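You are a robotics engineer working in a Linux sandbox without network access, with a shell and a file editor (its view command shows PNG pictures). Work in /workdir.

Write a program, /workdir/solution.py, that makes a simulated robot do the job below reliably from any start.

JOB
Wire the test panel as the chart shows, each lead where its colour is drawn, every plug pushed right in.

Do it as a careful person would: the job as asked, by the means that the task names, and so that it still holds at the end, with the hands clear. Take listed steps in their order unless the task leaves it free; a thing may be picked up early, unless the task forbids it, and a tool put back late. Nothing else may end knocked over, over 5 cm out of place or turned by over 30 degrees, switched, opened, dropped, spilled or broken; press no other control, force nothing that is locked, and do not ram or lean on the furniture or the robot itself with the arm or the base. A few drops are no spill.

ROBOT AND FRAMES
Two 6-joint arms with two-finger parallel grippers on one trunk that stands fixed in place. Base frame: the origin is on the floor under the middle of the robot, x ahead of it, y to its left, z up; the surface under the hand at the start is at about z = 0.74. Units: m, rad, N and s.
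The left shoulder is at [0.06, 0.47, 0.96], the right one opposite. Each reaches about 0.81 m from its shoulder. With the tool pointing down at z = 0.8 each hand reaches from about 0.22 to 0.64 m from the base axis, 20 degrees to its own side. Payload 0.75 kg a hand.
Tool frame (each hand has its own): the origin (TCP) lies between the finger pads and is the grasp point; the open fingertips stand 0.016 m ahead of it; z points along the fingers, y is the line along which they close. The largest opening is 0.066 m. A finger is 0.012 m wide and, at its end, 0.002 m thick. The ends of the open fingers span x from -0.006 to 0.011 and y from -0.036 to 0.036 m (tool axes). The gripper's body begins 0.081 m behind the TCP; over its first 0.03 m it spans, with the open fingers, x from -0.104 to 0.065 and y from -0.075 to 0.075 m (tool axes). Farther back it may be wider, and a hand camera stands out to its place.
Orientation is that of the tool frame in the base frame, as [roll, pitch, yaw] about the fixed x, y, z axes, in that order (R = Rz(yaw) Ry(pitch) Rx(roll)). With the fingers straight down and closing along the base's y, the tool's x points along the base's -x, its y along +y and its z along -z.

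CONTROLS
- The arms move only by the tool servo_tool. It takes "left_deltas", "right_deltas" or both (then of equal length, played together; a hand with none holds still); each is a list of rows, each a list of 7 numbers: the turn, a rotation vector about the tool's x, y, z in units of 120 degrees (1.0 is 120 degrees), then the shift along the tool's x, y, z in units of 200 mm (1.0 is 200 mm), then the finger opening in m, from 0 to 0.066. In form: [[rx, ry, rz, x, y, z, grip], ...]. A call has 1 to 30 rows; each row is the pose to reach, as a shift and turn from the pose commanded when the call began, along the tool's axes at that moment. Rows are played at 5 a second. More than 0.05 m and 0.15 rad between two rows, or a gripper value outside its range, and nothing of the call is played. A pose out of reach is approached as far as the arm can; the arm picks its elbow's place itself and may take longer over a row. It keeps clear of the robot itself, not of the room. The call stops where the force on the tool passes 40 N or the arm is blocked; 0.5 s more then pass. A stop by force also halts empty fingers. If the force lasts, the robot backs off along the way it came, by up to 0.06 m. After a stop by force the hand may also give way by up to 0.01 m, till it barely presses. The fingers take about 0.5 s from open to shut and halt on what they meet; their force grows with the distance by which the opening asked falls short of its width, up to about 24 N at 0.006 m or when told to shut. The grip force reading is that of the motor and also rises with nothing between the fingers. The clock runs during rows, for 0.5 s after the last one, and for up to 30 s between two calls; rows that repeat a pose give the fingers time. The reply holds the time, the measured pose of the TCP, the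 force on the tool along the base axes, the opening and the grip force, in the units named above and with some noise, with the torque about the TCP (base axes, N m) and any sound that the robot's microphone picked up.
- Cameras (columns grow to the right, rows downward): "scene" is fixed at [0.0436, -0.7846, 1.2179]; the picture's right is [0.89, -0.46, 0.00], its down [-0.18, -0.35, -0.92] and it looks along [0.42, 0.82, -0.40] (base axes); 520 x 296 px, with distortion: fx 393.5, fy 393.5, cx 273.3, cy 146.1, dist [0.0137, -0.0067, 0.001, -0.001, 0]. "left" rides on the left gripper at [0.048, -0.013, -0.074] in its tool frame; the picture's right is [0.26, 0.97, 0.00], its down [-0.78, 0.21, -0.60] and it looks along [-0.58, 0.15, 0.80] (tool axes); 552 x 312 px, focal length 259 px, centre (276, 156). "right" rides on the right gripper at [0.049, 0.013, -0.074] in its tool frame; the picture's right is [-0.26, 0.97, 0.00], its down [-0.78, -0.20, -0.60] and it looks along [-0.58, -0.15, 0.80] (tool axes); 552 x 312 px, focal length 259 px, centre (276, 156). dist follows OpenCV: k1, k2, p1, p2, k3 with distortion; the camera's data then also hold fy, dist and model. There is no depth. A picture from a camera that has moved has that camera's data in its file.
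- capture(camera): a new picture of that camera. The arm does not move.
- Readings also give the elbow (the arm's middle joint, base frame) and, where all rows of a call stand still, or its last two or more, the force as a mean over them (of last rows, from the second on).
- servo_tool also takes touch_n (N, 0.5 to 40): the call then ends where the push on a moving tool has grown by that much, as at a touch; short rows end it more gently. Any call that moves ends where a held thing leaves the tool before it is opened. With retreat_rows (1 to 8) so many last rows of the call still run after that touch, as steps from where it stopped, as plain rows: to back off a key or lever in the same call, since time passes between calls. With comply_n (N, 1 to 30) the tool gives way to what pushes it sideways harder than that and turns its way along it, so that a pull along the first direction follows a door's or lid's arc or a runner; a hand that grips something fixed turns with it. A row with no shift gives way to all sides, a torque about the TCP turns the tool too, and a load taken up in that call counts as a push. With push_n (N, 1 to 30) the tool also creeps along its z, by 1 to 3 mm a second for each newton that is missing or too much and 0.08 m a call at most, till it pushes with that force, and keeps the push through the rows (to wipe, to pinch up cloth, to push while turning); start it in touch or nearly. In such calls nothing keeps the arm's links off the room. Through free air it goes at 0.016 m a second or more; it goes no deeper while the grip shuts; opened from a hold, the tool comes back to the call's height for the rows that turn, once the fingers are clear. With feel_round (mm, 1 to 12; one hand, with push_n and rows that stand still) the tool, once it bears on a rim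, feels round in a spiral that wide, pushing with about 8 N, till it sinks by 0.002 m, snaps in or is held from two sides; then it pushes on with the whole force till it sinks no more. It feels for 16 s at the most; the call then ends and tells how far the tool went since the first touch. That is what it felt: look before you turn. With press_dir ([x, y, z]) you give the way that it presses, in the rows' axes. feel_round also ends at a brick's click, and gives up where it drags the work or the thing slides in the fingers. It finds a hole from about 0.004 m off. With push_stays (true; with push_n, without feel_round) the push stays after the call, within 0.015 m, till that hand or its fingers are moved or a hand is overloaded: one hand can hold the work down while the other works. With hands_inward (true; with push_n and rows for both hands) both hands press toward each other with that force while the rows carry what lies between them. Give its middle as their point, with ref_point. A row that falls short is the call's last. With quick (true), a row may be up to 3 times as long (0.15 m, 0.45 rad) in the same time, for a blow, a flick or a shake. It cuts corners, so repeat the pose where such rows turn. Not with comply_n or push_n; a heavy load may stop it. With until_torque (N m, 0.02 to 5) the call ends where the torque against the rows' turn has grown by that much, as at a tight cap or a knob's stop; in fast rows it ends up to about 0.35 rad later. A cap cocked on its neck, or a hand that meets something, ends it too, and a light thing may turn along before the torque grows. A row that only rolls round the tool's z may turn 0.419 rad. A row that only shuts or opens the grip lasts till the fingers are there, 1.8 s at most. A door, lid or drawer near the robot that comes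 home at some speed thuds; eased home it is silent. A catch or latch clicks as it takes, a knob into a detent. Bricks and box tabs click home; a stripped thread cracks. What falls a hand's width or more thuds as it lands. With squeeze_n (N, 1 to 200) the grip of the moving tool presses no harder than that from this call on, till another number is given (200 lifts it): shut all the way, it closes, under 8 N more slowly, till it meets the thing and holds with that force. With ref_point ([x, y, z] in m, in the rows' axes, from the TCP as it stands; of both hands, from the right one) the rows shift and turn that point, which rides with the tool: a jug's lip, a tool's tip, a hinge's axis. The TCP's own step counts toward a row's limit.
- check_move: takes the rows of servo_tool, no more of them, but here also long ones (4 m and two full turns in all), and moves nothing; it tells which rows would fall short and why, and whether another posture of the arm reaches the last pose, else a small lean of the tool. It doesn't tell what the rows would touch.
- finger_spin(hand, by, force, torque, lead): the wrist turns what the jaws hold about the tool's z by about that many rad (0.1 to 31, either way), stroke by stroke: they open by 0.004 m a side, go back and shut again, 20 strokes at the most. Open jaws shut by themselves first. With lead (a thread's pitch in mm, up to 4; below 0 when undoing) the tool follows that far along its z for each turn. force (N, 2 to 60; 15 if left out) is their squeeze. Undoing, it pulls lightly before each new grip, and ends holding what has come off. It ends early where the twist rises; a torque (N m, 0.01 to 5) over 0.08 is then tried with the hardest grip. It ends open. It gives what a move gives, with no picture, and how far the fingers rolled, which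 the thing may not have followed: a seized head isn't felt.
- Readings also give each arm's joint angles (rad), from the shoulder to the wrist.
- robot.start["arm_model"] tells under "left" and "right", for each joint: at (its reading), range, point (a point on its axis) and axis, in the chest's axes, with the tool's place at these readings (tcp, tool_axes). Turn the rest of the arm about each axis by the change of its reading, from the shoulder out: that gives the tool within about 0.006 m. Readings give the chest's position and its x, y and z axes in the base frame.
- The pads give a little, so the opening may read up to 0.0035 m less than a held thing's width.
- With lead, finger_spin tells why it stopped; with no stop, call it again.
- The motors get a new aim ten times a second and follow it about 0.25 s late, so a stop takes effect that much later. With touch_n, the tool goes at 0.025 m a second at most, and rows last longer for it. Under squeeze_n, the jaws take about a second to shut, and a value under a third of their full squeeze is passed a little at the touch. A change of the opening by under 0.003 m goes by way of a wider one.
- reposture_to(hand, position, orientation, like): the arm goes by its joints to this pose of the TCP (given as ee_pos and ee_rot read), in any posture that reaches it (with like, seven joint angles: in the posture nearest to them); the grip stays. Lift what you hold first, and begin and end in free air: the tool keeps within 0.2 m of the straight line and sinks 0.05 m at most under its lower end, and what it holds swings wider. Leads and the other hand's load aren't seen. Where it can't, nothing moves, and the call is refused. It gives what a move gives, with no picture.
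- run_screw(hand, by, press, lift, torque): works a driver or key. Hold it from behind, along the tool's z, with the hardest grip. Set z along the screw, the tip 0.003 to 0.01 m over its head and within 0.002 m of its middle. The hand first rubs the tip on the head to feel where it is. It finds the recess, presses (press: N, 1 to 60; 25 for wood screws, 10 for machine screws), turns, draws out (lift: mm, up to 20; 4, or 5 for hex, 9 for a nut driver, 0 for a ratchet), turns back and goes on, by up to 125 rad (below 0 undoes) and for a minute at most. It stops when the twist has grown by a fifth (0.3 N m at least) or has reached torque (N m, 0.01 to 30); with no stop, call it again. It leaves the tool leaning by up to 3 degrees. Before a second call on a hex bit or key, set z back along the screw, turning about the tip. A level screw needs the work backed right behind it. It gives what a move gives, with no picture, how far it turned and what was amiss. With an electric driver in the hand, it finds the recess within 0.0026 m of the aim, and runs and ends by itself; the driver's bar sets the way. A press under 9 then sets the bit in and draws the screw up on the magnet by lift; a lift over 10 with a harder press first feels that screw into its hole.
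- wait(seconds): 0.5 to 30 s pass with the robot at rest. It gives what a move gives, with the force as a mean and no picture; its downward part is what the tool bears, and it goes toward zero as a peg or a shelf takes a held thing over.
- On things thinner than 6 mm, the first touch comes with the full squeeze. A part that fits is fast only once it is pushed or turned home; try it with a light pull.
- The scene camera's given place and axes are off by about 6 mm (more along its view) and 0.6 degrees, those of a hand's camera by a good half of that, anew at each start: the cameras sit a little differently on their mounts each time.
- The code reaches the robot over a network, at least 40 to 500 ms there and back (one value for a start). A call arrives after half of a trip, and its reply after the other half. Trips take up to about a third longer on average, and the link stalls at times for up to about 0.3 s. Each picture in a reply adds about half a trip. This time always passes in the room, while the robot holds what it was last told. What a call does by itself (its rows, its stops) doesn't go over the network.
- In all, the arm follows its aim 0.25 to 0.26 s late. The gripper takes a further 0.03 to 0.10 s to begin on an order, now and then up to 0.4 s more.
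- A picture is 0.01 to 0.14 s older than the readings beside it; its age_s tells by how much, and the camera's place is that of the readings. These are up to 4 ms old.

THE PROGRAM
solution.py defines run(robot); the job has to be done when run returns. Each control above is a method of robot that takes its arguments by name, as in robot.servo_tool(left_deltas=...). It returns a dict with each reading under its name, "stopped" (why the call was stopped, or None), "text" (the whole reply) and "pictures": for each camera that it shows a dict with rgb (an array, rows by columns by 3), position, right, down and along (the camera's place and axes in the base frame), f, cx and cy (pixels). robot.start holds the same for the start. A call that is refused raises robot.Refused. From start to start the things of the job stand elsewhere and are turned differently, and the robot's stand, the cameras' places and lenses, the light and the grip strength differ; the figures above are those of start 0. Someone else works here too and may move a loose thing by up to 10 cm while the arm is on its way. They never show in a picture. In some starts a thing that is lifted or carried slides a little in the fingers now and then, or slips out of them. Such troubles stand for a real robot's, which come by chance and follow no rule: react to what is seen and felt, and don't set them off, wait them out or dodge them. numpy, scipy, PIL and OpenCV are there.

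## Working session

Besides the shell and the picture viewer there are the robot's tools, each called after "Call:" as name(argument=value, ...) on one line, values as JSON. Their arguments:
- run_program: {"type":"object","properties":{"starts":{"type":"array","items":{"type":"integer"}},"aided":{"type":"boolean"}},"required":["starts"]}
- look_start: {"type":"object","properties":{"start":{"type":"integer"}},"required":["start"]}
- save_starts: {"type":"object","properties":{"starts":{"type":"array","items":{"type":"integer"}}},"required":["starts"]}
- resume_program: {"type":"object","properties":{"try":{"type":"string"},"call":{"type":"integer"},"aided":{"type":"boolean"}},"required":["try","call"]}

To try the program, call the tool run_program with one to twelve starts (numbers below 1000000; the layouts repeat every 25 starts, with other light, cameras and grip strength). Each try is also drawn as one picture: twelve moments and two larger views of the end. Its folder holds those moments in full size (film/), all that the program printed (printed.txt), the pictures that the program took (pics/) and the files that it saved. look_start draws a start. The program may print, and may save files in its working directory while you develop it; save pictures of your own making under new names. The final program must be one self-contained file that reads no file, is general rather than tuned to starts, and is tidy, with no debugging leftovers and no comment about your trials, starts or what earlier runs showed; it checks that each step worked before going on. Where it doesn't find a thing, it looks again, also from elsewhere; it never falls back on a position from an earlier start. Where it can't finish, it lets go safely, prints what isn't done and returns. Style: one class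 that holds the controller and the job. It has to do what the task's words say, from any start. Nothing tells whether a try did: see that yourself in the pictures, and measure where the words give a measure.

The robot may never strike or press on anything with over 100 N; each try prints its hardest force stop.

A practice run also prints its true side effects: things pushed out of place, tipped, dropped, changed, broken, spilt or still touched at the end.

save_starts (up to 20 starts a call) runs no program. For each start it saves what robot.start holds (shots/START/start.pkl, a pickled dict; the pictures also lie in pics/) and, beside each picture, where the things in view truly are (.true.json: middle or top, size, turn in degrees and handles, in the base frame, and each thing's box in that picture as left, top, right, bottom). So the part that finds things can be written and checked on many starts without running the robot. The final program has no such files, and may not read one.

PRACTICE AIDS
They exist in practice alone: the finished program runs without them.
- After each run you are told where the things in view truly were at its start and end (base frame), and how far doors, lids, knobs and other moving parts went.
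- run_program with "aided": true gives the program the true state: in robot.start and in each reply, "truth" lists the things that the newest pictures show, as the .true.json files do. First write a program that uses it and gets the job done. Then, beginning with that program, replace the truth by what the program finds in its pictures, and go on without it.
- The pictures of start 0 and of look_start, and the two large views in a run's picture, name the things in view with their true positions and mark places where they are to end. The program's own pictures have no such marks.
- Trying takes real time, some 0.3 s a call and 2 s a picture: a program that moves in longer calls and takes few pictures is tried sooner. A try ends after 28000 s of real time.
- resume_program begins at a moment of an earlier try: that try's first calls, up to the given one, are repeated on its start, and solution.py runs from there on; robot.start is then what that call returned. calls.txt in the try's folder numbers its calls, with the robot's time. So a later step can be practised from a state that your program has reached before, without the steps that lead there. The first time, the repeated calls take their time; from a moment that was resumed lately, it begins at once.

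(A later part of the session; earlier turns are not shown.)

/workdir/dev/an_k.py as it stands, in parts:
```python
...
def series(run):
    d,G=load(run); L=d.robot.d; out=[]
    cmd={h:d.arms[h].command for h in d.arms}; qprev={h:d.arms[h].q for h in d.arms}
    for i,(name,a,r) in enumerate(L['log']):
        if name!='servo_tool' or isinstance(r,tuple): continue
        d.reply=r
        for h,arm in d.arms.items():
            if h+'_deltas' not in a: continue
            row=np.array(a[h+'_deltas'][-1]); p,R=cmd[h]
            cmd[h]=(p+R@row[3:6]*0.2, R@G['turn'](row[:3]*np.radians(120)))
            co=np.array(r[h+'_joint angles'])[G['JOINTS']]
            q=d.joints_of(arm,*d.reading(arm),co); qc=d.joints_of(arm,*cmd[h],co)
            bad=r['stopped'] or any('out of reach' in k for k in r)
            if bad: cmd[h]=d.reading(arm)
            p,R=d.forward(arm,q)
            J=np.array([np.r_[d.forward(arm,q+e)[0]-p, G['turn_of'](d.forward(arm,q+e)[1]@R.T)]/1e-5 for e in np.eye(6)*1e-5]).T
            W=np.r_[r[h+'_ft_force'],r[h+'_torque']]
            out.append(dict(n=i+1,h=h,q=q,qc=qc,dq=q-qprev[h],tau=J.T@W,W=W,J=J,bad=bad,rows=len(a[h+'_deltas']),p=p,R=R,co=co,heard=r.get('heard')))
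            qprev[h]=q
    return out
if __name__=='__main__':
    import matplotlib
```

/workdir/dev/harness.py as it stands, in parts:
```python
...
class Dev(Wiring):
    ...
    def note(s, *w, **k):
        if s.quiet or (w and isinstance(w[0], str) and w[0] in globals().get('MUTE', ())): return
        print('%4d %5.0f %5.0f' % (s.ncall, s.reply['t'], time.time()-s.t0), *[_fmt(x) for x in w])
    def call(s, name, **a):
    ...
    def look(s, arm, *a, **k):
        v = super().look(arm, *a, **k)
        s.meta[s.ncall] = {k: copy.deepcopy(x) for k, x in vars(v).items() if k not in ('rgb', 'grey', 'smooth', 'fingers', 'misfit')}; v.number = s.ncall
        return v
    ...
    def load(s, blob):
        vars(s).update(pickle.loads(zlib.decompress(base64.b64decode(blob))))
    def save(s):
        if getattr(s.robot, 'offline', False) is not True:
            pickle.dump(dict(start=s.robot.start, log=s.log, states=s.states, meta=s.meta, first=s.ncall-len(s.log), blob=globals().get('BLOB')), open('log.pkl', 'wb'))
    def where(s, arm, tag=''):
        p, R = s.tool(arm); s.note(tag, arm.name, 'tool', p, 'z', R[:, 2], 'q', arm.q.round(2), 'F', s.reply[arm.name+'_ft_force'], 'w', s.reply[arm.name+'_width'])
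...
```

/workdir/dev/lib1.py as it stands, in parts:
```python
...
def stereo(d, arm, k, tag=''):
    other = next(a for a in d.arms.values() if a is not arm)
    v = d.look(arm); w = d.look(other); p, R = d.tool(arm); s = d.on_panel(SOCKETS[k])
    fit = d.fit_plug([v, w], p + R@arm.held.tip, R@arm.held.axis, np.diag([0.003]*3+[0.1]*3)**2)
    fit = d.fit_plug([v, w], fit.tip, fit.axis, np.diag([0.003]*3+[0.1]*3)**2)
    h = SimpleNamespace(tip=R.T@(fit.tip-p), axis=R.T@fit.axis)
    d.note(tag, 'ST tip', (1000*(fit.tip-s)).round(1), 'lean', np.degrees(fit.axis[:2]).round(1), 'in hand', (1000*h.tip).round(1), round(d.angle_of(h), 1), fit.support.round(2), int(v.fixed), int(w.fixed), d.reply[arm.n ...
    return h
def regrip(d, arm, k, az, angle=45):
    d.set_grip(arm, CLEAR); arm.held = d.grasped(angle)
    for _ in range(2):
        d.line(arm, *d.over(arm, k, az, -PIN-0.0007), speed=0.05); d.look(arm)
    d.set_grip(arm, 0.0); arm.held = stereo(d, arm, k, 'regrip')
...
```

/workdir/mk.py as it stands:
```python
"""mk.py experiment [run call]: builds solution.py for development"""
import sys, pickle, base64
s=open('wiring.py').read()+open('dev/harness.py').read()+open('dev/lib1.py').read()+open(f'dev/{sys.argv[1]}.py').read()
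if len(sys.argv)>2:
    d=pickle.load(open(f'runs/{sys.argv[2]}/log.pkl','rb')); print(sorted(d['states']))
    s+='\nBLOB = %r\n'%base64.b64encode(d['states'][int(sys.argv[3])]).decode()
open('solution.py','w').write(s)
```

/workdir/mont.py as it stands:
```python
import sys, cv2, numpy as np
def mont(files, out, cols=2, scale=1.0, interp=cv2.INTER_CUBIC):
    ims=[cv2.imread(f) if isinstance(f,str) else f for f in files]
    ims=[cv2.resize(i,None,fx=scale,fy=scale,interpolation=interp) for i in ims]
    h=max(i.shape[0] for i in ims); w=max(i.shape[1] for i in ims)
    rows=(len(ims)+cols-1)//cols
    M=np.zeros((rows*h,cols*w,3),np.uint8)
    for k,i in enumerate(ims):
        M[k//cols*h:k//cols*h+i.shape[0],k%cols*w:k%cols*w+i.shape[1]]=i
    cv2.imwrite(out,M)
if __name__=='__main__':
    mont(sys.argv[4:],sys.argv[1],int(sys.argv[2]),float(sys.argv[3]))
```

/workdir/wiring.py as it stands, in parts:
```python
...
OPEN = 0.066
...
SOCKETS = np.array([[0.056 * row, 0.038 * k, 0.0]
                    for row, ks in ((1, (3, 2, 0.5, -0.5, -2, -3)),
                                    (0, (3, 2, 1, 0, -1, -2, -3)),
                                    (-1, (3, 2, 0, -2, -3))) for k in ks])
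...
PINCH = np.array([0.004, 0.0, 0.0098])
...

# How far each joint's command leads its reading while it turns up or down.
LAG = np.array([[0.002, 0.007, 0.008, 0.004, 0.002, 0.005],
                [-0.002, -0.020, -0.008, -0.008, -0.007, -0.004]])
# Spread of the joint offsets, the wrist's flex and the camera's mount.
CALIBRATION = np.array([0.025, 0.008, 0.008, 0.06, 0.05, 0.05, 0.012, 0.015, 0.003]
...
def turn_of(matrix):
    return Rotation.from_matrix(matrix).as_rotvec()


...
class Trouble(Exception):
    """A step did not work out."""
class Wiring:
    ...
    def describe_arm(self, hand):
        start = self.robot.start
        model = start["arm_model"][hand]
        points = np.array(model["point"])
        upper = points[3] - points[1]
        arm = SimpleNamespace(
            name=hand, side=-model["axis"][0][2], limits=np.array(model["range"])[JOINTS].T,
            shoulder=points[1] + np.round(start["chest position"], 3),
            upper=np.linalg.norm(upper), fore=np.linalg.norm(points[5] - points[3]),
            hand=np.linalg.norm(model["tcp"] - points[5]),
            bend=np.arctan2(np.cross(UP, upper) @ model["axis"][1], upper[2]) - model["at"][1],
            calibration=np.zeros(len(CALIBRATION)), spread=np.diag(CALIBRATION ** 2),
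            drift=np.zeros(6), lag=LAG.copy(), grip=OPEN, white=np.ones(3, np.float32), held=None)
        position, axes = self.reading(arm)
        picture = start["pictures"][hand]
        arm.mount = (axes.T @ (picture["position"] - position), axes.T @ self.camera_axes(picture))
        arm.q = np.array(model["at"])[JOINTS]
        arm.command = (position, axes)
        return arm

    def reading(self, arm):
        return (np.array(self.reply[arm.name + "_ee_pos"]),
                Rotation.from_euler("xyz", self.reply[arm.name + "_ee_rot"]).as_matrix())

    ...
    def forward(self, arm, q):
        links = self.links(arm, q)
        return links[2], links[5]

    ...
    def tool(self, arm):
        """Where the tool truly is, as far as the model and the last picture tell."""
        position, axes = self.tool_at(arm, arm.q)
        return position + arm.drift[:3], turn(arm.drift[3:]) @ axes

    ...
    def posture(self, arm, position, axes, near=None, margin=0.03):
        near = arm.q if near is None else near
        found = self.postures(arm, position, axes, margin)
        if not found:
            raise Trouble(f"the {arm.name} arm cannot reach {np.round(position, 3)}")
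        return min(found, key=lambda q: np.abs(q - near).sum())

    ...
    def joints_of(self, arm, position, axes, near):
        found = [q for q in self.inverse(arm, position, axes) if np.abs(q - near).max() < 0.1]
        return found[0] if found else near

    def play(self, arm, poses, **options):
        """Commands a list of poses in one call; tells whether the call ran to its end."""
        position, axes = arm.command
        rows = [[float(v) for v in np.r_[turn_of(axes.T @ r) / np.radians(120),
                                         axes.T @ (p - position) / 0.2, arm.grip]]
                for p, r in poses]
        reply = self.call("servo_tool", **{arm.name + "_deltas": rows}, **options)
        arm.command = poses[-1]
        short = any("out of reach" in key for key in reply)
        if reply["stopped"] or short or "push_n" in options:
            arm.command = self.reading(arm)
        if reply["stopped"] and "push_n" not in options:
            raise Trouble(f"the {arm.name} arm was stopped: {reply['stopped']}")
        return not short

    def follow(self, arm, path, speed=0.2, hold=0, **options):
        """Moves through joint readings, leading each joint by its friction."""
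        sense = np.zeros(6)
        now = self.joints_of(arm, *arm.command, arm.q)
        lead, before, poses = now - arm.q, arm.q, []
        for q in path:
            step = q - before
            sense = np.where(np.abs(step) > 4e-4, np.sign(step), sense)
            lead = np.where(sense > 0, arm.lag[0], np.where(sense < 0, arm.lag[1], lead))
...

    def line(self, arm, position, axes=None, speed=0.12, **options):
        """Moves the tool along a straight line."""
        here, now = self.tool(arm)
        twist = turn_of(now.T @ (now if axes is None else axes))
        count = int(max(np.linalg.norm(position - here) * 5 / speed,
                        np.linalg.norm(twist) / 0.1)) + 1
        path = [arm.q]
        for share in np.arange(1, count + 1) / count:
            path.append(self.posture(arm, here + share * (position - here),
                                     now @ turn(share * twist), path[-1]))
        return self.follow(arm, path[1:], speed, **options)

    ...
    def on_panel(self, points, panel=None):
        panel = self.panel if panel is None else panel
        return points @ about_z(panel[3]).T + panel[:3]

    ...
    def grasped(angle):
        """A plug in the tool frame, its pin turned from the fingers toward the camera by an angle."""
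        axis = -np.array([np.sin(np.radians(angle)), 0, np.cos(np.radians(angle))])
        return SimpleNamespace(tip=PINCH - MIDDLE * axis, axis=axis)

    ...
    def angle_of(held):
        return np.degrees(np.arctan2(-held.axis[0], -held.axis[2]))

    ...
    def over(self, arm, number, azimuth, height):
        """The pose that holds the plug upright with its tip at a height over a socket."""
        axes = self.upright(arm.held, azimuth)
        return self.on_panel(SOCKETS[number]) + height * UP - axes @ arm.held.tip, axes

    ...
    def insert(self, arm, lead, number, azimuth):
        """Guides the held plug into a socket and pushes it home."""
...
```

View /workdir/v/a.png

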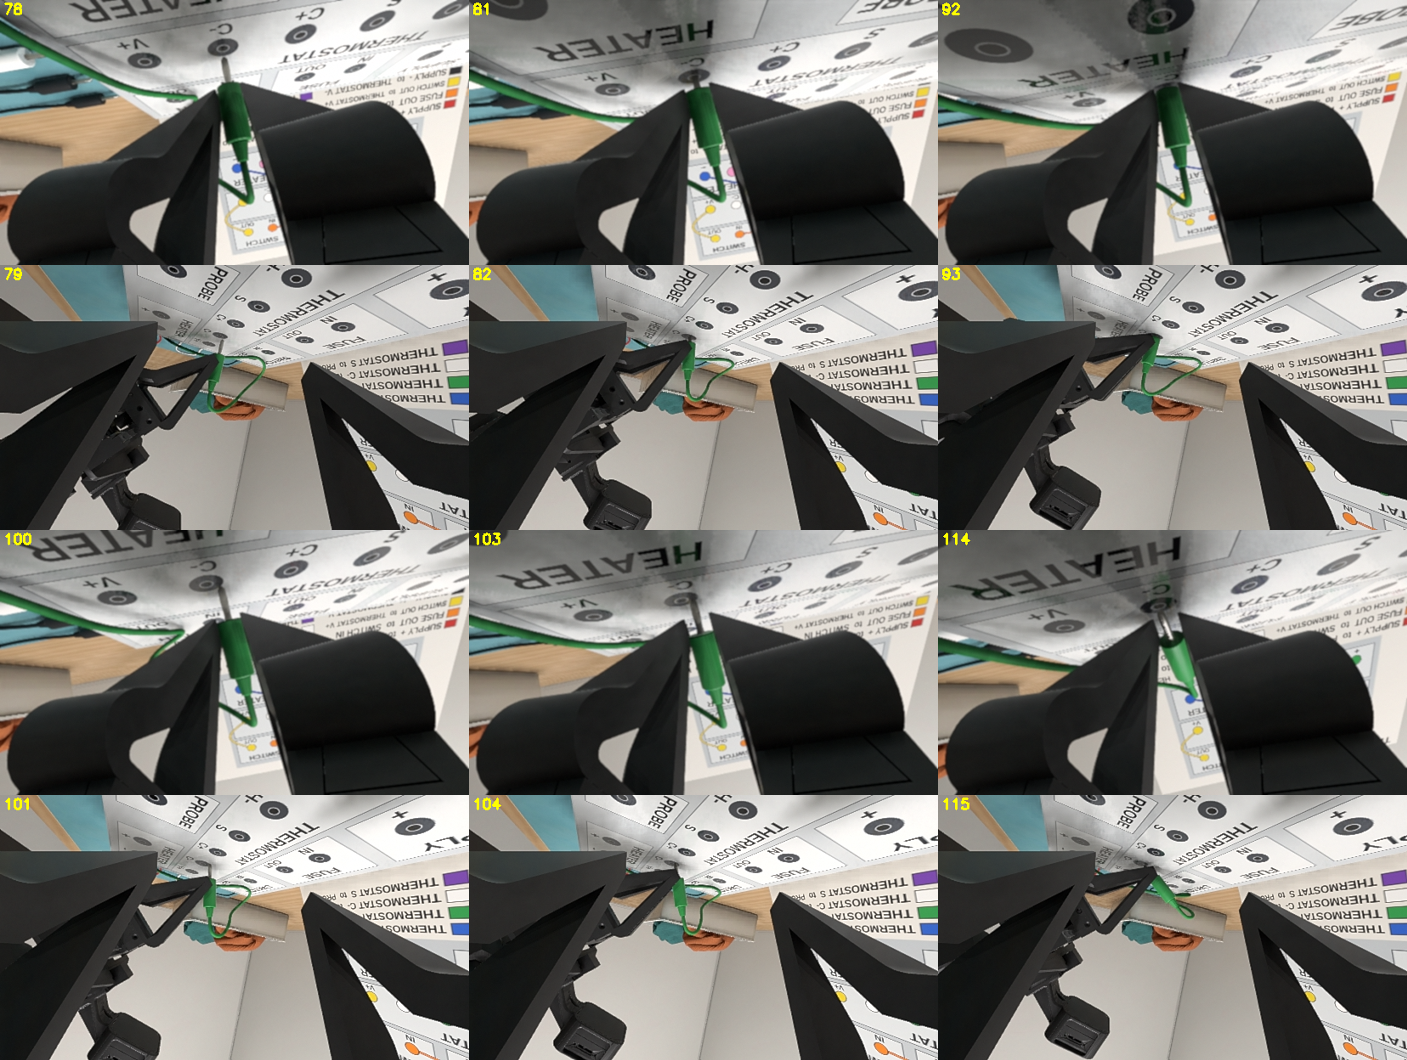

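```bash
cd /workdir && cat > dev/e17.py <<'E'
MUTE = ('fix', 'hold')
def experiment(d):
    arm = d.arms['right']; k = 11; az = 10
    rng = np.random.default_rng(0); d.rec = []
    p0, R0 = d.over(arm, k, az, 0.035); q0 = d.posture(arm, p0, R0)
    def go(qc, n, hold=0, tag=''):
        now = d.joints_of(arm, *arm.command, arm.q); before = arm.q
        d.play(arm, [d.forward(arm, now + (qc-now)*(i+1)/n) for i in range(n)] + [d.forward(arm, qc)]*hold)
        d.rec.append((tag, n, before, qc, arm.q, d.reply['right_ft_force']))
    qc = d.joints_of(arm, *arm.command, arm.q)
    amp = np.array([0.012, 0.022, 0.02, 0.02, 0.02, 0.02])
    for i in range(45):
        go(q0 + [0, -0.006, 0, 0, 0, 0] + amp*rng.uniform(-1, 1, 6), (1, 3, 6)[i % 3], tag='rand')
        if i % 9 == 8: go(d.rec[-1][3], 1, 4, 'wait')
    band = (LAG[0]-LAG[1])/2
    for i in range(16):
        c = q0 + [0, -0.006, 0, 0, 0, 0] + 0.4*amp*rng.uniform(-1, 1, 6); before = arm.q
        seq = [(1.8, -1.4, 1.0, -0.6, 0.3, 0), (1.6, 1.6, -1.2, -1.2, 0.8, 0.8, -0.4, -0.4, 0)][i % 2]
        d.play(arm, [d.forward(arm, c + s*band) for s in seq])
        d.rec.append(('dither%d' % (i % 2), 0, before, c, arm.q, d.reply['right_ft_force']))
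    pickle.dump(d.rec, open('rec.pkl', 'wb'))
    p, R = d.reading(arm)
    r = d.call('reposture_to', hand='right', position=[float(v) for v in p+[0, 0, 0.005]], orientation=d.reply['right_ee_rot']); print(p, r['text'])
E
python mk.py e17 026_start0 72
```

```text
[72, 80, 83]
```

Call:
resume_program(try="runs/026_start0", call=72)

```text
start 0: the program ran to its end; ended at 290 s after 67 calls; force stops 0; side effects: green lead a is still touched; picture: runs/028_start0/film.png
truly, at the start (base frame, m): red test lead middle [0.37, -0.336, 0.754]; red test plug middle [0.35, -0.24, 0.757], turned -97.0 degrees; red test plug middle [0.39, -0.24, 0.757], turned -86.0 degrees; orange test lead middle [0.45, 0.276, 0.754]; orange test plug middle [0.43, 0.18, 0.757], turned -96.0 degrees; orange test plug middle [0.47, 0.18, 0.757], turned -84.0 degrees; yellow test lead middle [0.292, -0.066, 0.754]; yellow test plug middle [0.272, 0.03, 0.757], turned -72.0 degrees; yellow test plug middle [0.312, 0.03, 0.757], turned -106.0 degrees; black test lead middle [0.53, -0.336, 0.754]; black test plug middle [0.51, -0.24, 0.757], turned -106.0 degrees; black test plug middle [0.55, -0.24, 0.757], turned -57.0 degrees; pink test lead middle [0.29, 0.276, 0.754]; pink test plug middle [0.27, 0.18, 0.757], turned -116.0 degrees; pink test plug middle [0.31, 0.18, 0.757], turned -57.0 degrees; blue test lead middle [0.53, 0.276, 0.754]
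truly, at the end (base frame, m): red test lead middle [0.37, -0.336, 0.754]; red test plug middle [0.35, -0.24, 0.757], turned -109.0 degrees; red test plug middle [0.39, -0.24, 0.757], turned -86.0 degrees; orange test lead middle [0.45, 0.276, 0.754]; yellow test lead middle [0.292, -0.066, 0.754]; yellow test plug middle [0.272, 0.03, 0.757], turned -72.0 degrees; yellow test plug middle [0.312, 0.03, 0.757], turned -106.0 degrees; black test lead middle [0.53, -0.336, 0.754]; black test plug middle [0.51, -0.24, 0.757], turned -106.0 degrees; black test plug middle [0.55, -0.24, 0.757], turned -57.0 degrees; pink test lead middle [0.29, 0.276, 0.754]; pink test plug middle [0.27, 0.18, 0.757], turned -116.0 degrees; pink test plug middle [0.31, 0.18, 0.757], turned -57.0 degrees; green test lead middle [0.463, -0.133, 0.831]; green test plug middle [0.438, -0.104, 0.853], turned -161.0 degrees; green test plug middle [0.371, -0.196, 0.772], turned 137.0 degrees
[ 0.4387 -0.1148  0.8635] t: 289.9
left_ee_pos: [0.4016, 0.0144, 0.8443]
left_ee_rot: [2.974, 0.829, 1.599]
left_ft_force: [0.0, -0.1, 0.3]
left_torque: [0.02, 0.0, -0.01]
left_width: 0.0659
left_gripper_force: 0.1
left_joint angles: [0.796, 0.576, 0.0, 1.731, 1.41, 0.386, -1.916]
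left_elbow: [0.2094, 0.3169, 1.1768]
right_ee_pos: [0.4373, -0.1157, 0.8623]
right_ee_rot: [-3.098, 0.751, -2.97]
right_ft_force: [0.3, 0.4, 0.4]
right_torque: [0.14, 0.04, 0.21]
right_width: 0.0117
right_gripper_force: 24.1
right_joint angles: [0.953, 0.464, 0.0, 1.808, -1.089, 0.613, 1.644]
right_elbow: [0.1714, -0.3185, 1.2021]
chest position: [-0.0001, -0.0001, 0.9601]
chest axes: [[1.0, 0.0, 0.0], [0.0, 1.0, 0.0], [0.0, 0.0, 1.0]]
```

```bash
cd /workdir && cat > t.py <<'E'
import pickle, numpy as np, matplotlib; matplotlib.use('Agg'); import matplotlib.pyplot as plt
R=pickle.load(open('runs/028_start0/rec.pkl','rb'))
fig,ax=plt.subplots(2,3,figsize=(15,8))
col={1:'r',3:'g',6:'b'}
for tag,n,b,c,q,F in R:
    for j in range(6):
        a=ax.flat[j]
        if tag=='rand': a.plot(1e3*(c-b)[j],1e3*(c-q)[j],'o',color=col[n],ms=4)
        elif tag=='wait': a.plot(1e3*(c-b)[j],1e3*(c-q)[j],'kx')
        else: a.plot(1e3*(c-b)[j],1e3*(c-q)[j],'+' if tag=='dither0' else '^',color='m' if tag=='dither0' else 'orange')
for j,a in enumerate(ax.flat): a.grid(); a.set_title(f'q{j}: cmd-after vs cmd-before (mrad)')
plt.tight_layout(); plt.savefig('v/a.png',dpi=80)
E
python t.py
```

```text
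Traceback (most recent call last):
  File "/workdir/t.py", line 1, in <module>
    import pickle, numpy as np, matplotlib; matplotlib.use('Agg'); import matplotlib.pyplot as plt
    ^^^^^^^^^^^^^^^^^^^^^^^^^^^^^^^^^^^^^^
ModuleNotFoundError: No module named 'matplotlib'
```

View /workdir/v/a.png

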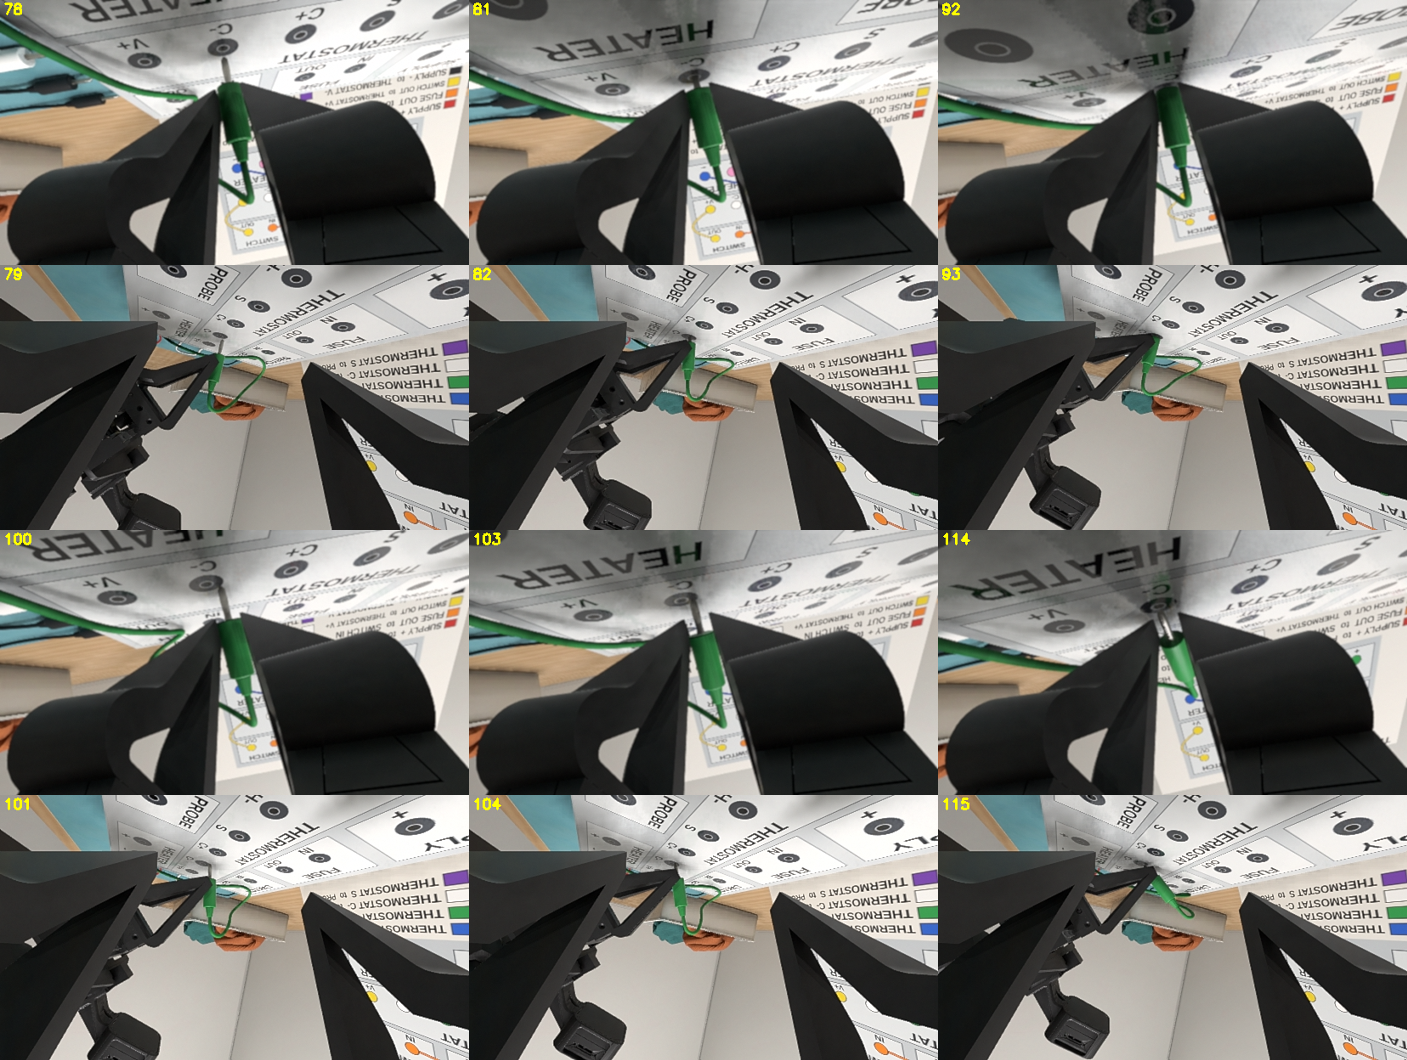

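```bash
cd /workdir && cat > plot.py <<'E'
import numpy as np, cv2
COL={'r':(0,0,220),'g':(0,150,0),'b':(220,0,0),'k':(0,0,0),'m':(200,0,200),'o':(0,140,255),'c':(200,200,0)}
def panel(series,title='',size=(400,300),lines=False):
    allp=np.vstack([np.array(s[0],float).reshape(-1,2) for s in series]); lo,hi=allp.min(0),allp.max(0); pad=(hi-lo)*0.06+1e-9; lo-=pad; hi+=pad
    im=np.full((size[1],size[0],3),255,np.uint8)
    f=lambda p:(int(35+(p[0]-lo[0])/(hi[0]-lo[0])*(size[0]-40)),int(size[1]-18-(p[1]-lo[1])/(hi[1]-lo[1])*(size[1]-36)))
    for a in (0,1):
        st=10**np.floor(np.log10((hi-lo)[a]/3)); st*=next(k for k in (1,2,5,10) if (hi-lo)[a]/(st*k)<9)
        for v in np.arange(np.ceil(lo[a]/st),hi[a]/st)*st:
            p,q=lo.copy(),hi.copy(); p[a]=q[a]=v; cv2.line(im,f(p),f(q),(150,)*3 if abs(v)<1e-12 else (225,)*3)
            cv2.putText(im,'%g'%v,(f(p)[0]-8,size[1]-4) if a==0 else (2,f(p)[1]+4),0,0.35,(0,0,0))
    for pts,c in series:
        pts=np.array(pts,float).reshape(-1,2)
        for p in pts: cv2.circle(im,f(p),2 if lines else 3,COL[c],-1)
        if lines:
            for p,q in zip(pts,pts[1:]): cv2.line(im,f(p),f(q),COL[c])
    cv2.putText(im,title,(40,12),0,0.45,(0,0,0)); return im
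def save(ims,cols=3,out='/workdir/v/a.png'):
    ims=ims+[np.full_like(ims[0],255)]*(-len(ims)%cols)
    cv2.imwrite(out,np.vstack([np.hstack(ims[i:i+cols]) for i in range(0,len(ims),cols)]))
E
cat > t.py <<'E'
import pickle; from plot import *
R=pickle.load(open('runs/028_start0/rec.pkl','rb'))
col={1:'r',3:'g',6:'b'}
save([panel([((1e3*(c-b)[j],1e3*(c-q)[j]),col[n] if tag=='rand' else {'wait':'k','dither0':'m','dither1':'o'}[tag]) for tag,n,b,c,q,F in R],f'q{j} cmd-after vs cmd-before') for j in range(6)])
E
python t.py && echo ok
```

```text
ok
```

View /workdir/v/a.png

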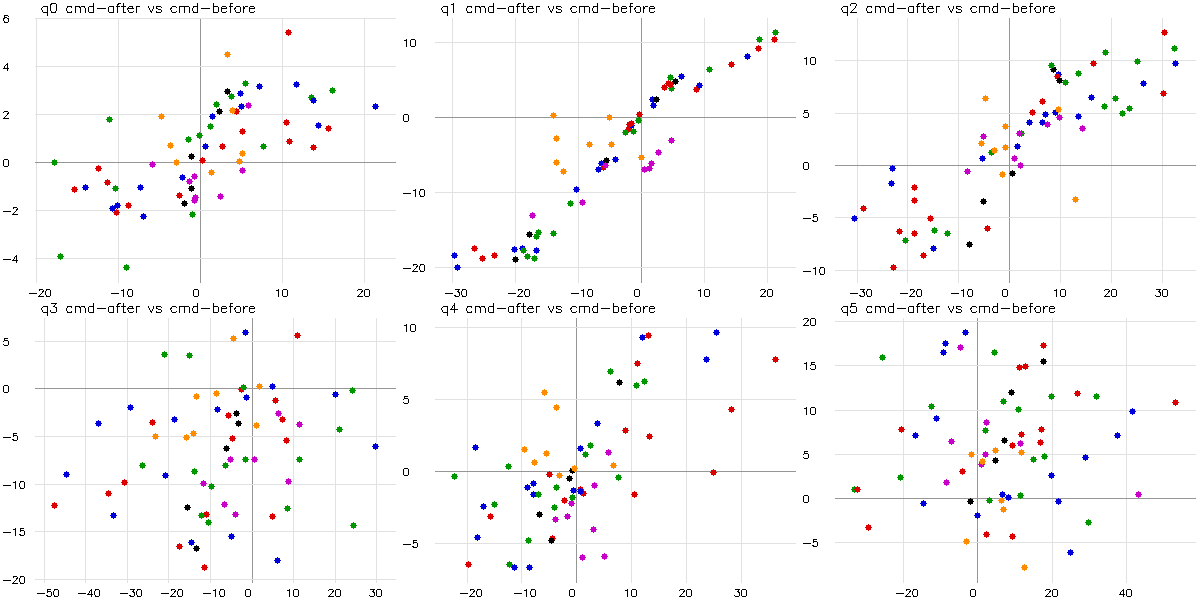

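```bash
cd /workdir && cat > t.py <<'E'
from off import *; from plot import *
from scipy.optimize import least_squares
np.set_printoptions(precision=2,suppress=True,linewidth=200)
d,G=load('028_start0'); arm=d.arms['right']
R=pickle.load(open('runs/028_start0/rec.pkl','rb'))
tip=lambda q:(lambda p,A:p+A@arm.held.tip)(*d.forward(arm,q))
r=[x for x in R if x[0]=='rand']; b,c,q=(np.array([x[i] for x in r]) for i in (2,3,4))
def model(x,u): return np.where(u>x[0],x[0]+x[2]*(u-x[0]),np.where(u<x[1],x[1]+x[3]*(u-x[1]),u))
pred=np.zeros_like(q)
for j in range(6):
    f=least_squares(lambda x:model(x,1e3*(c-b)[:,j])-1e3*(c-q)[:,j],[4,-8,0,0]); pred[:,j]=c[:,j]-1e-3*model(f.x,1e3*(c-b)[:,j]); print(j,f.x,f.fun.std())
res=1e3*(q-pred); print(np.corrcoef(res.T))
e=np.array([tip(a)-tip(p) for a,p in zip(q,pred)])*1e3; print('tip sd',e.std(0))
print('wait',np.array([1e3*(x[4]-x[2]) for x in R if x[0]=='wait']))
for t in ('dither0','dither1'):
    e=np.array([tip(x[4])-tip(x[3]) for x in R if x[0]==t])*1e3; print(t,e.mean(0),e.std(0))
print(res[:,3].round(0)); print(res[:,5].round(0))
E
python t.py
```

```text
0 [ 2.1759 -1.4443  0.0072 -0.0055] 1.22367321178531
1 [  3.6871 -17.6896   0.3809   0.0963] 0.824717436456633
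2 [ 6.2263 -7.3325  0.123  -0.1531] 2.375423480924758
3 [-2.7966 -9.9954 -0.1287 -0.0789] 6.045557824630375
4 [ 4.116  -2.7379  0.089   0.0067] 2.708782921433566
5 [5.2408 8.698  0.0677 0.1029] 6.601232028801088
[[ 1.     -0.0922  0.1194 -0.0616  0.5063  0.2179]
 [-0.0922  1.     -0.3765  0.028   0.1505 -0.0203]
 [ 0.1194 -0.3765  1.     -0.6398 -0.2755  0.5554]
 [-0.0616  0.028  -0.6398  1.      0.4497 -0.8373]
 [ 0.5063  0.1505 -0.2755  0.4497  1.     -0.2965]
 [ 0.2179 -0.0203  0.5554 -0.8373 -0.2965  1.    ]]
tip sd [0.5877 0.6859 0.5401]
wait [[-0.1938  0.6088 -0.4599  3.4458  1.6401 -3.0026]
 [ 0.3223 -0.0442 -0.3937  0.3722 -0.8956  0.4355]
 [ 0.2288 -1.1296  1.6764 -1.0317 -0.8335 -1.5872]
 [ 0.0293  0.0362 -1.63    0.2107  0.2298  0.4911]
 [-1.2922 -2.1351  1.3854 -3.0214 -3.7175  2.0213]]
dither0 [-0.9396 -0.8342 -3.6476] [0.3632 0.5691 1.2343]
dither1 [ 0.3271  0.1416 -1.3235] [0.5743 0.7947 0.9862]
[  5.   8.   2.   3.  -2.   6.   1.   3.   5.  -3.   0.  -6. -10.   8.  -4.  -3.   4.  -6.  -5.  -3.  -5.   9.  -1.  -2.   1.   3.  -4.  -1.  -6.  -9.  -3.   1.  -6.   7. -13.  -1.   1.   4.  -0.  10.  -1.  14.   3.
 -13.  11.]
[ -2. -11.   0.  -9.   1. -10.  -2.  -5.  -2.  -2.  -5.   7.  12.  -4.   5.  10.   3.   2.   3.   8.   5.  -9.   1.   7.  -5.  -6.  10.  -0.   3.  13.   8.  -4.   4.  -2.  10.  -1.   4.  -8.  -2. -11.   0. -11.  -1.
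   5. -11.]
```

```bash
cd /workdir && cat > t.py <<'E'
import sys; sys.path.insert(0,'dev')
from off import *; from plot import *
src=open('dev/an_k.py').read().split("if __name__")[0].replace("cmd={h:d.arms[h].command","cmd={h:d.arms[h].command"); exec(src)
np.set_printoptions(precision=2,suppress=True,linewidth=200)
S=series('028_start0')
print('q-coarse sd',1e3*np.std([s['q']-s['co'] for s in S],0),1e3*np.mean([s['q']-s['co'] for s in S],0))
save([panel([([(s['tau'][j],1e3*(s['qc']-s['q'])[j]) for s in S],'r'),([(s['tau'][j],1e3*(s['qc']-s['co'])[j]) for s in S],'b')],f'q{j}: cmd-q vs tau') for j in range(6)])
for j in range(6):
    x=np.array([s['tau'][j] for s in S]); y=np.array([1e3*(s['qc']-s['co'])[j] for s in S]); p=np.polyfit(x,y,1); print(j,p,(y-np.polyval(p,x)).std(), 1/np.polyfit(y,x,1)[0])
d,G=load('028_start0'); print(1e3*d.arms['right'].calibration,1e3*d.arms['left'].calibration)
E
python t.py && echo ok
```

```text
q-coarse sd [0.6015 0.687  1.0618 1.98   1.2406 1.9266] [ 0.3181 -0.0626  0.6771 -2.1309 -0.1814  2.7567]
0 [-0.3198  0.8686] 1.9714367352952462 -48.94010232451429
1 [-7.2817 -1.8928] 4.75863939542368 -10.074380318678655
2 [-3.6597  3.0976] 3.2120975789639012 -5.18203477318688
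3 [-6.7594 -8.4088] 5.456873110250453 -67.83103295078962
4 [-2.49   -0.2958] 3.8495726499710115 -19.56218554246621
5 [-40.4458   8.7354] 5.727154250788837 -408.39380408148156
[ 13.5291   1.8627  -4.3241  -7.8538 -40.1216   1.1026   4.4386   0.8021  -0.0021   0.9592   0.7384  -1.2218  -3.6905  -4.7754   4.7382] [-35.6879  -4.7962   3.829   60.9978  20.7013  77.0003  -1.9284  -4.3037  -0.0031  -5.4519   2.171    2.4402   4.2485   2.5763  -6.0222]
ok
```

```bash
cd /workdir && cp wiring.py dev/wiring_024.py && python - <<'E'
s=open('wiring.py').read()
old=s[s.index("# How far each joint's command leads"):s.index("# Spread of the joint offsets")]
s=s.replace(old,'''# How far each joint's command leads its reading: at rest, and more or less while it turns.
LEAD = np.array([0.0, -0.006, 0.0, -0.002, -0.002, 0.0, 0.002, 0.0125, 0.007, 0.004, 0.004, 0.002])
LEAD_SPREAD = np.array([0.001, 0.004, 0.003, 0.006, 0.004, 0.006, 0.001, 0.003, 0.002, 0.002, 0.002, 0.001])
# How far each joint gives way under a torque, in rad per N m.
SOFTNESS = np.array([0.006, 0.0065, 0.004, 0.008, 0.008, 0.008])
''')
s=s.replace("drift=np.zeros(6), lag=LAG.copy(), grip=OPEN,","lead=LEAD.copy(), lead_spread=np.diag(LEAD_SPREAD ** 2), drift=np.zeros(6), grip=OPEN,\n           ")
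old=s[s.index("    def follow(self"):s.index("    def line(self")]
s=s.replace(old,'''    def follow(self, arm, path, speed=0.2, hold=0, push=None):
        """Moves through joint readings, leading each joint by its friction and by a push downward."""
        start, now = arm.q, self.joints_of(arm, *arm.command, arm.q)
        sense, moved_to, poses = np.zeros(6), arm.q, []
        for q in path:
            moving = np.abs(q - moved_to) > 8e-4
            sense, moved_to = np.where(moving, np.sign(q - moved_to), sense), np.where(moving, q, moved_to)
            aim = q + arm.lead[:6] + sense * arm.lead[6:]
            if push:
                aim = aim - push * SOFTNESS * self.jacobian(arm, q, PINCH)[2]
            last = poses[-1] if poses else arm.command
            for count in range(1, 200):
                part = [self.forward(arm, now + (aim - now) * (i + 1) / count) for i in range(count)]
                if all(np.linalg.norm(a[0] - b[0]) < min(0.045, speed / 5 + 0.012)
                       and np.trace(a[1].T @ b[1]) > 1 + 2 * np.cos(0.14)
                       for a, b in zip([last] + part, part)):
                    break
            poses += part
            now = aim
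        poses += [poses[-1]] * hold
        for first in range(0, len(poses), 24):
            self.play(arm, poses[first:first + 24])
        if push is None:
            self.learn_lead(arm, now - arm.q, sense, np.abs(arm.q - start))

    def jacobian(self, arm, q, point=np.zeros(3)):
        """How a point of the tool shifts and the tool turns with each joint."""
        position, axes = self.forward(arm, q)
        poses = [self.forward(arm, q + change) for change in 1e-5 * np.eye(6)]
        return np.array([np.r_[p - position + (r - axes) @ point, turn_of(r @ axes.T)] for p, r in poses]).T / 1e-5

    def learn_lead(self, arm, lead, sense, way):
        """Updates how far the commands must lead the joints from where a free move ended."""
        arm.lead_spread[:6, :6] += np.diag(LEAD_SPREAD[:6] ** 2) * min(0.01 + way.max(), 0.5)
        inverse = np.linalg.pinv(self.jacobian(arm, arm.q), 0.01)
        noise = inverse @ np.diag([0.0003] * 3 + [0.004] * 3) ** 2 @ inverse.T
        noise += np.diag(np.where((sense != 0) & (way > 0.0015), 0.001 + min(0.02 * way.max(), 0.004), 0.02) ** 2)
        model = np.c_[np.eye(6), np.diag(sense)]
        gain = arm.lead_spread @ model.T @ np.linalg.inv(model @ arm.lead_spread @ model.T + noise)
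        arm.lead = arm.lead + gain @ np.clip(lead - model @ arm.lead, -0.02, 0.02)
        arm.lead_spread = arm.lead_spread - gain @ model @ arm.lead_spread

''')
old=s[s.index("    def play(self"):s.index("    def follow(self")]
s=s.replace(old,'''    def play(self, arm, poses, **options):
        """Commands a list of poses in one call."""
        position, axes = arm.command
        rows = [[float(v) for v in np.r_[turn_of(axes.T @ r) / np.radians(120),
                                         axes.T @ (p - position) / 0.2, arm.grip]]
                for p, r in poses]
        reply = self.call("servo_tool", **{arm.name + "_deltas": rows}, **options)
        arm.command = poses[-1]
        if reply["stopped"] or any("out of reach" in key for key in reply):
            arm.command = self.reading(arm)
            raise Trouble(f"the {arm.name} arm did not get to its goal")

''')
open('wiring.py','w').write(s)
s=open('dev/harness.py').read()
s=s.replace("        vars(s).update(pickle.loads(zlib.decompress(base64.b64decode(blob))))\n","""        vars(s).update(pickle.loads(zlib.decompress(base64.b64decode(blob))))
        for a in s.arms.values():
            if not hasattr(a, 'lead'): a.lead = LEAD.copy(); a.lead_spread = np.diag(LEAD_SPREAD**2)
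""")
open('dev/harness.py','w').write(s)
E
cat > dev/e18.py <<'E'
MUTE = ('fix', 'hold')
def experiment(d):
    arm = d.arms['right']; k = 11; az = 10; s = d.on_panel(SOCKETS[k])
    arm.held = stereo(d, arm, k)
    def est():
        p, R = d.tool(arm); return (1000*(p+R@arm.held.tip-s)).round(1)
    for off in ((0, 0), (1, 0), (-1, 0), (0, 1.5), (-2, 0), (2, 0), (0, -2)):
        d.note('=====', off)
        o = np.r_[off, 0]*1e-3
        for i, h in enumerate((0.009, 0.004, 0.003, 0.003, 0.003)):
            p, R = d.over(arm, k, az, h); d.line(arm, p + o, R, speed=0.03); e = est(); d.look(arm); d.note(' hover', e, est())
            if i and np.linalg.norm(est()[:2] - off) < 0.7: break
        arm.held = stereo(d, arm, k, 'hover'); n = d.snaps
        for h, f in ((-0.003, 0), (-0.007, 0), (-0.011, 0), (-0.014, 3), (-0.016, 7), (-0.016, 11), (-0.016, 15)):
            p, R = d.over(arm, k, az, h); d.line(arm, p + o*(h > -0.004), R, speed=0.02, push=f); e = est()
            held = stereo(d, arm, k, f'{h} {f} {e}')
            if d.snaps > n or est()[2] > -1.5: break
        if d.snaps > n and (abs(d.angle_of(held)-44) > 4 or np.linalg.norm(held.tip-d.grasped(d.angle_of(held)).tip) > 0.006): regrip(d, arm, k, az)
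        d.line(arm, *d.over(arm, k, az, 0.008), speed=0.03, push=-12 if d.snaps > n else 0)
        d.line(arm, *d.over(arm, k, az, 0.016), speed=0.03, push=0)
        arm.held = stereo(d, arm, k, 'out')
        if abs(d.angle_of(arm.held)-45) > 12: break
    d.note(1000*arm.lead)
E
python mk.py e18 026_start0 72
```

```text
[72, 80, 83]
```

Call:
resume_program(try="runs/026_start0", call=72)

```text
start 0: the program ran to its end; ended at 305 s after 147 calls; force stops 0; side effects: green lead a is still touched; picture: runs/029_start0/film.png
truly, at the start (base frame, m): red test lead middle [0.37, -0.336, 0.754]; red test plug middle [0.35, -0.24, 0.757], turned -97.0 degrees; red test plug middle [0.39, -0.24, 0.757], turned -86.0 degrees; orange test lead middle [0.45, 0.276, 0.754]; orange test plug middle [0.43, 0.18, 0.757], turned -96.0 degrees; orange test plug middle [0.47, 0.18, 0.757], turned -84.0 degrees; yellow test lead middle [0.292, -0.066, 0.754]; yellow test plug middle [0.272, 0.03, 0.757], turned -72.0 degrees; yellow test plug middle [0.312, 0.03, 0.757], turned -106.0 degrees; black test lead middle [0.53, -0.336, 0.754]; black test plug middle [0.51, -0.24, 0.757], turned -106.0 degrees; black test plug middle [0.55, -0.24, 0.757], turned -57.0 degrees; pink test lead middle [0.29, 0.276, 0.754]; pink test plug middle [0.27, 0.18, 0.757], turned -116.0 degrees; pink test plug middle [0.31, 0.18, 0.757], turned -57.0 degrees; blue test lead middle [0.53, 0.276, 0.754]
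truly, at the end (base frame, m): red test lead middle [0.37, -0.336, 0.754]; red test plug middle [0.35, -0.24, 0.757], turned -129.0 degrees; red test plug middle [0.39, -0.24, 0.757], turned -78.0 degrees; orange test lead middle [0.45, 0.276, 0.754]; yellow test lead middle [0.292, -0.066, 0.754]; yellow test plug middle [0.272, 0.03, 0.757], turned -65.0 degrees; yellow test plug middle [0.312, 0.03, 0.757], turned -101.0 degrees; black test lead middle [0.53, -0.336, 0.754]; black test plug middle [0.51, -0.24, 0.757], turned -97.0 degrees; black test plug middle [0.55, -0.24, 0.757], turned -53.0 degrees; pink test lead middle [0.29, 0.276, 0.754]; pink test plug middle [0.27, 0.18, 0.757], turned -121.0 degrees; pink test plug middle [0.31, 0.18, 0.757], turned -60.0 degrees; green test lead middle [0.462, -0.135, 0.823]; green test plug middle [0.44, -0.105, 0.835], turned -162.0 degrees; green test plug middle [0.371, -0.195, 0.771], turned 165.0 degrees
 hover [-1.5 0.6 9.9] [-1.1 0.7 9.8]
 162   254   135  hover [-1.8 0.1 4.7] [-1.3 0.3 4.7]
 164   255   138  hover [-2.6 -0.4 2] [-1.7 -0.3 1.7]
 166   255   141 hover ST tip [-1.2 -0.3 1.7] lean [-1.2 0] in hand [26.6 -0.5 27.7] 49.7 [0.52 0.39] 1 1 [-0.5, -0.6, 2.9] None
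 169   258   145 -0.003 0 [-1.2 -0.1 -1.2] ST tip [0.2 0.2 -2.4] lean [-0.5 -0.3] in hand [26.6 -0.4 27.8] 49.2 [0.48 0.43] 1 1 [-4.1, -5.7, 2.9] None
 172   261   150 -0.007 0 [-0.1  0.3 -4.3] ST tip [0.3 0.2 -4.8] lean [-0.1 -0.2] in hand [26.7 -0.5 27.6] 49.7 [0.49 0.38] 1 1 [-4.2, -4.5, 6.1] None
 175   264   154 -0.011 0 [-0.3  0.3 -8.6] ST tip [0.2 0.2 -8.9] lean [-0.2 -0.3] in hand [26.7 -0.4 27.6] 49.5 [0.55 0.36] 1 1 [-5.3, -4.4, 5.3] None
 178   266   159 -0.014 3 [  1.2   0.4 -11.5] ST tip [0.4 0.1 -11.5] lean [1.5 0.6] in hand [27.3 -0.7 26.8] 51.6 [0.5 0.34] 1 1 [-8.2, -9.1, 13.0] None
 179   269   161 REPLY heard: snap
 181   269   164 -0.016 7 [  0.6  -0.1 -15.2] ST tip [0.8 0.1 -16.3] lean [-1.1 -0.1] in hand [27.4 -0.5 27.9] 48.9 [0.36 0.3] 1 1 [-4.9, -4.8, 16.3] None
 189   276   174 regrip ST tip [0.6 0 -16.1] lean [-1 0.1] in hand [25.4 -0.4 29.7] 44 [0.29 0.43] 1 1 [5.2, 7.1, 0.3] None
 190   280   177 REPLY heard: pop
 193   282   182 out ST tip [-0.9 -0.4 16.8] lean [3.5 0.5] in hand [26.2 -0.5 27.9] 47.6 [0.46 0.31] 1 1 [0.3, 0.3, 2.3] None
 193   282   182 ===== (2, 0)
 195   284   185  hover [1.9 2.1 9.6] [2.7 1.9 9.5]
 197   286   187  hover [2.1 0.5 4.3] [2.3 0.4 3.7]
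 199   286   190 hover ST tip [1.9 0.4 3.6] lean [1 -0.1] in hand [26.5 -0.4 27.6] 48.6 [0.42 0.36] 1 1 [1.0, 0.8, 1.2] None
 202   289   194 -0.003 0 [3.2 1.3 0.5] ST tip [3.5 1 0.2] lean [-0.5 -0.2] in hand [26.5 -0.4 27.6] 48.4 [0.52 0.37] 1 1 [0.7, -0.1, 5.3] None
 206   292   201 out ST tip [-0.2 -0.4 16.2] lean [0.4 -0.1] in hand [26.4 -0.2 27.5] 48.7 [0.45 0.32] 1 1 [0.5, -0.8, -4.2] None
 206   292   201 ===== (0, -2)
 208   295   204  hover [-0.1 -1.1 9.5] [0.2 -0.7 8.9]
 210   297   207  hover [-0.3 -1.7 5.1] [0.4 -1.7 4.6]
 212   297   209 hover ST tip [0.2 -1.8 4.4] lean [0.3 0.1] in hand [26.6 -0.2 27.5] 48.8 [0.46 0.27] 1 1 [0.6, 1.8, 3.1] None
 215   300   213 -0.003 0 [ 0.5 -0.1 -0.7] ST tip [0.4 -0.1 -0.7] lean [-0.8 -0.2] in hand [26.7 -0.2 26.9] 48.4 [0.5 0.14] 1 1 [0.0, 1.5, 3.7] None
 219   303   220 out ST tip [1.2 0.9 16.6] lean [-1.4 -0.9] in hand [26.1 -0.1 28] 47.6 [0.47 0.4] 1 1 [0.9, 2.0, -4.5] None
 219   303   220 [0.8 -5.9 4.3 -7.9 1.5 8.9 2.1 12.7 6.4 4.3 3.5 2.2]
```

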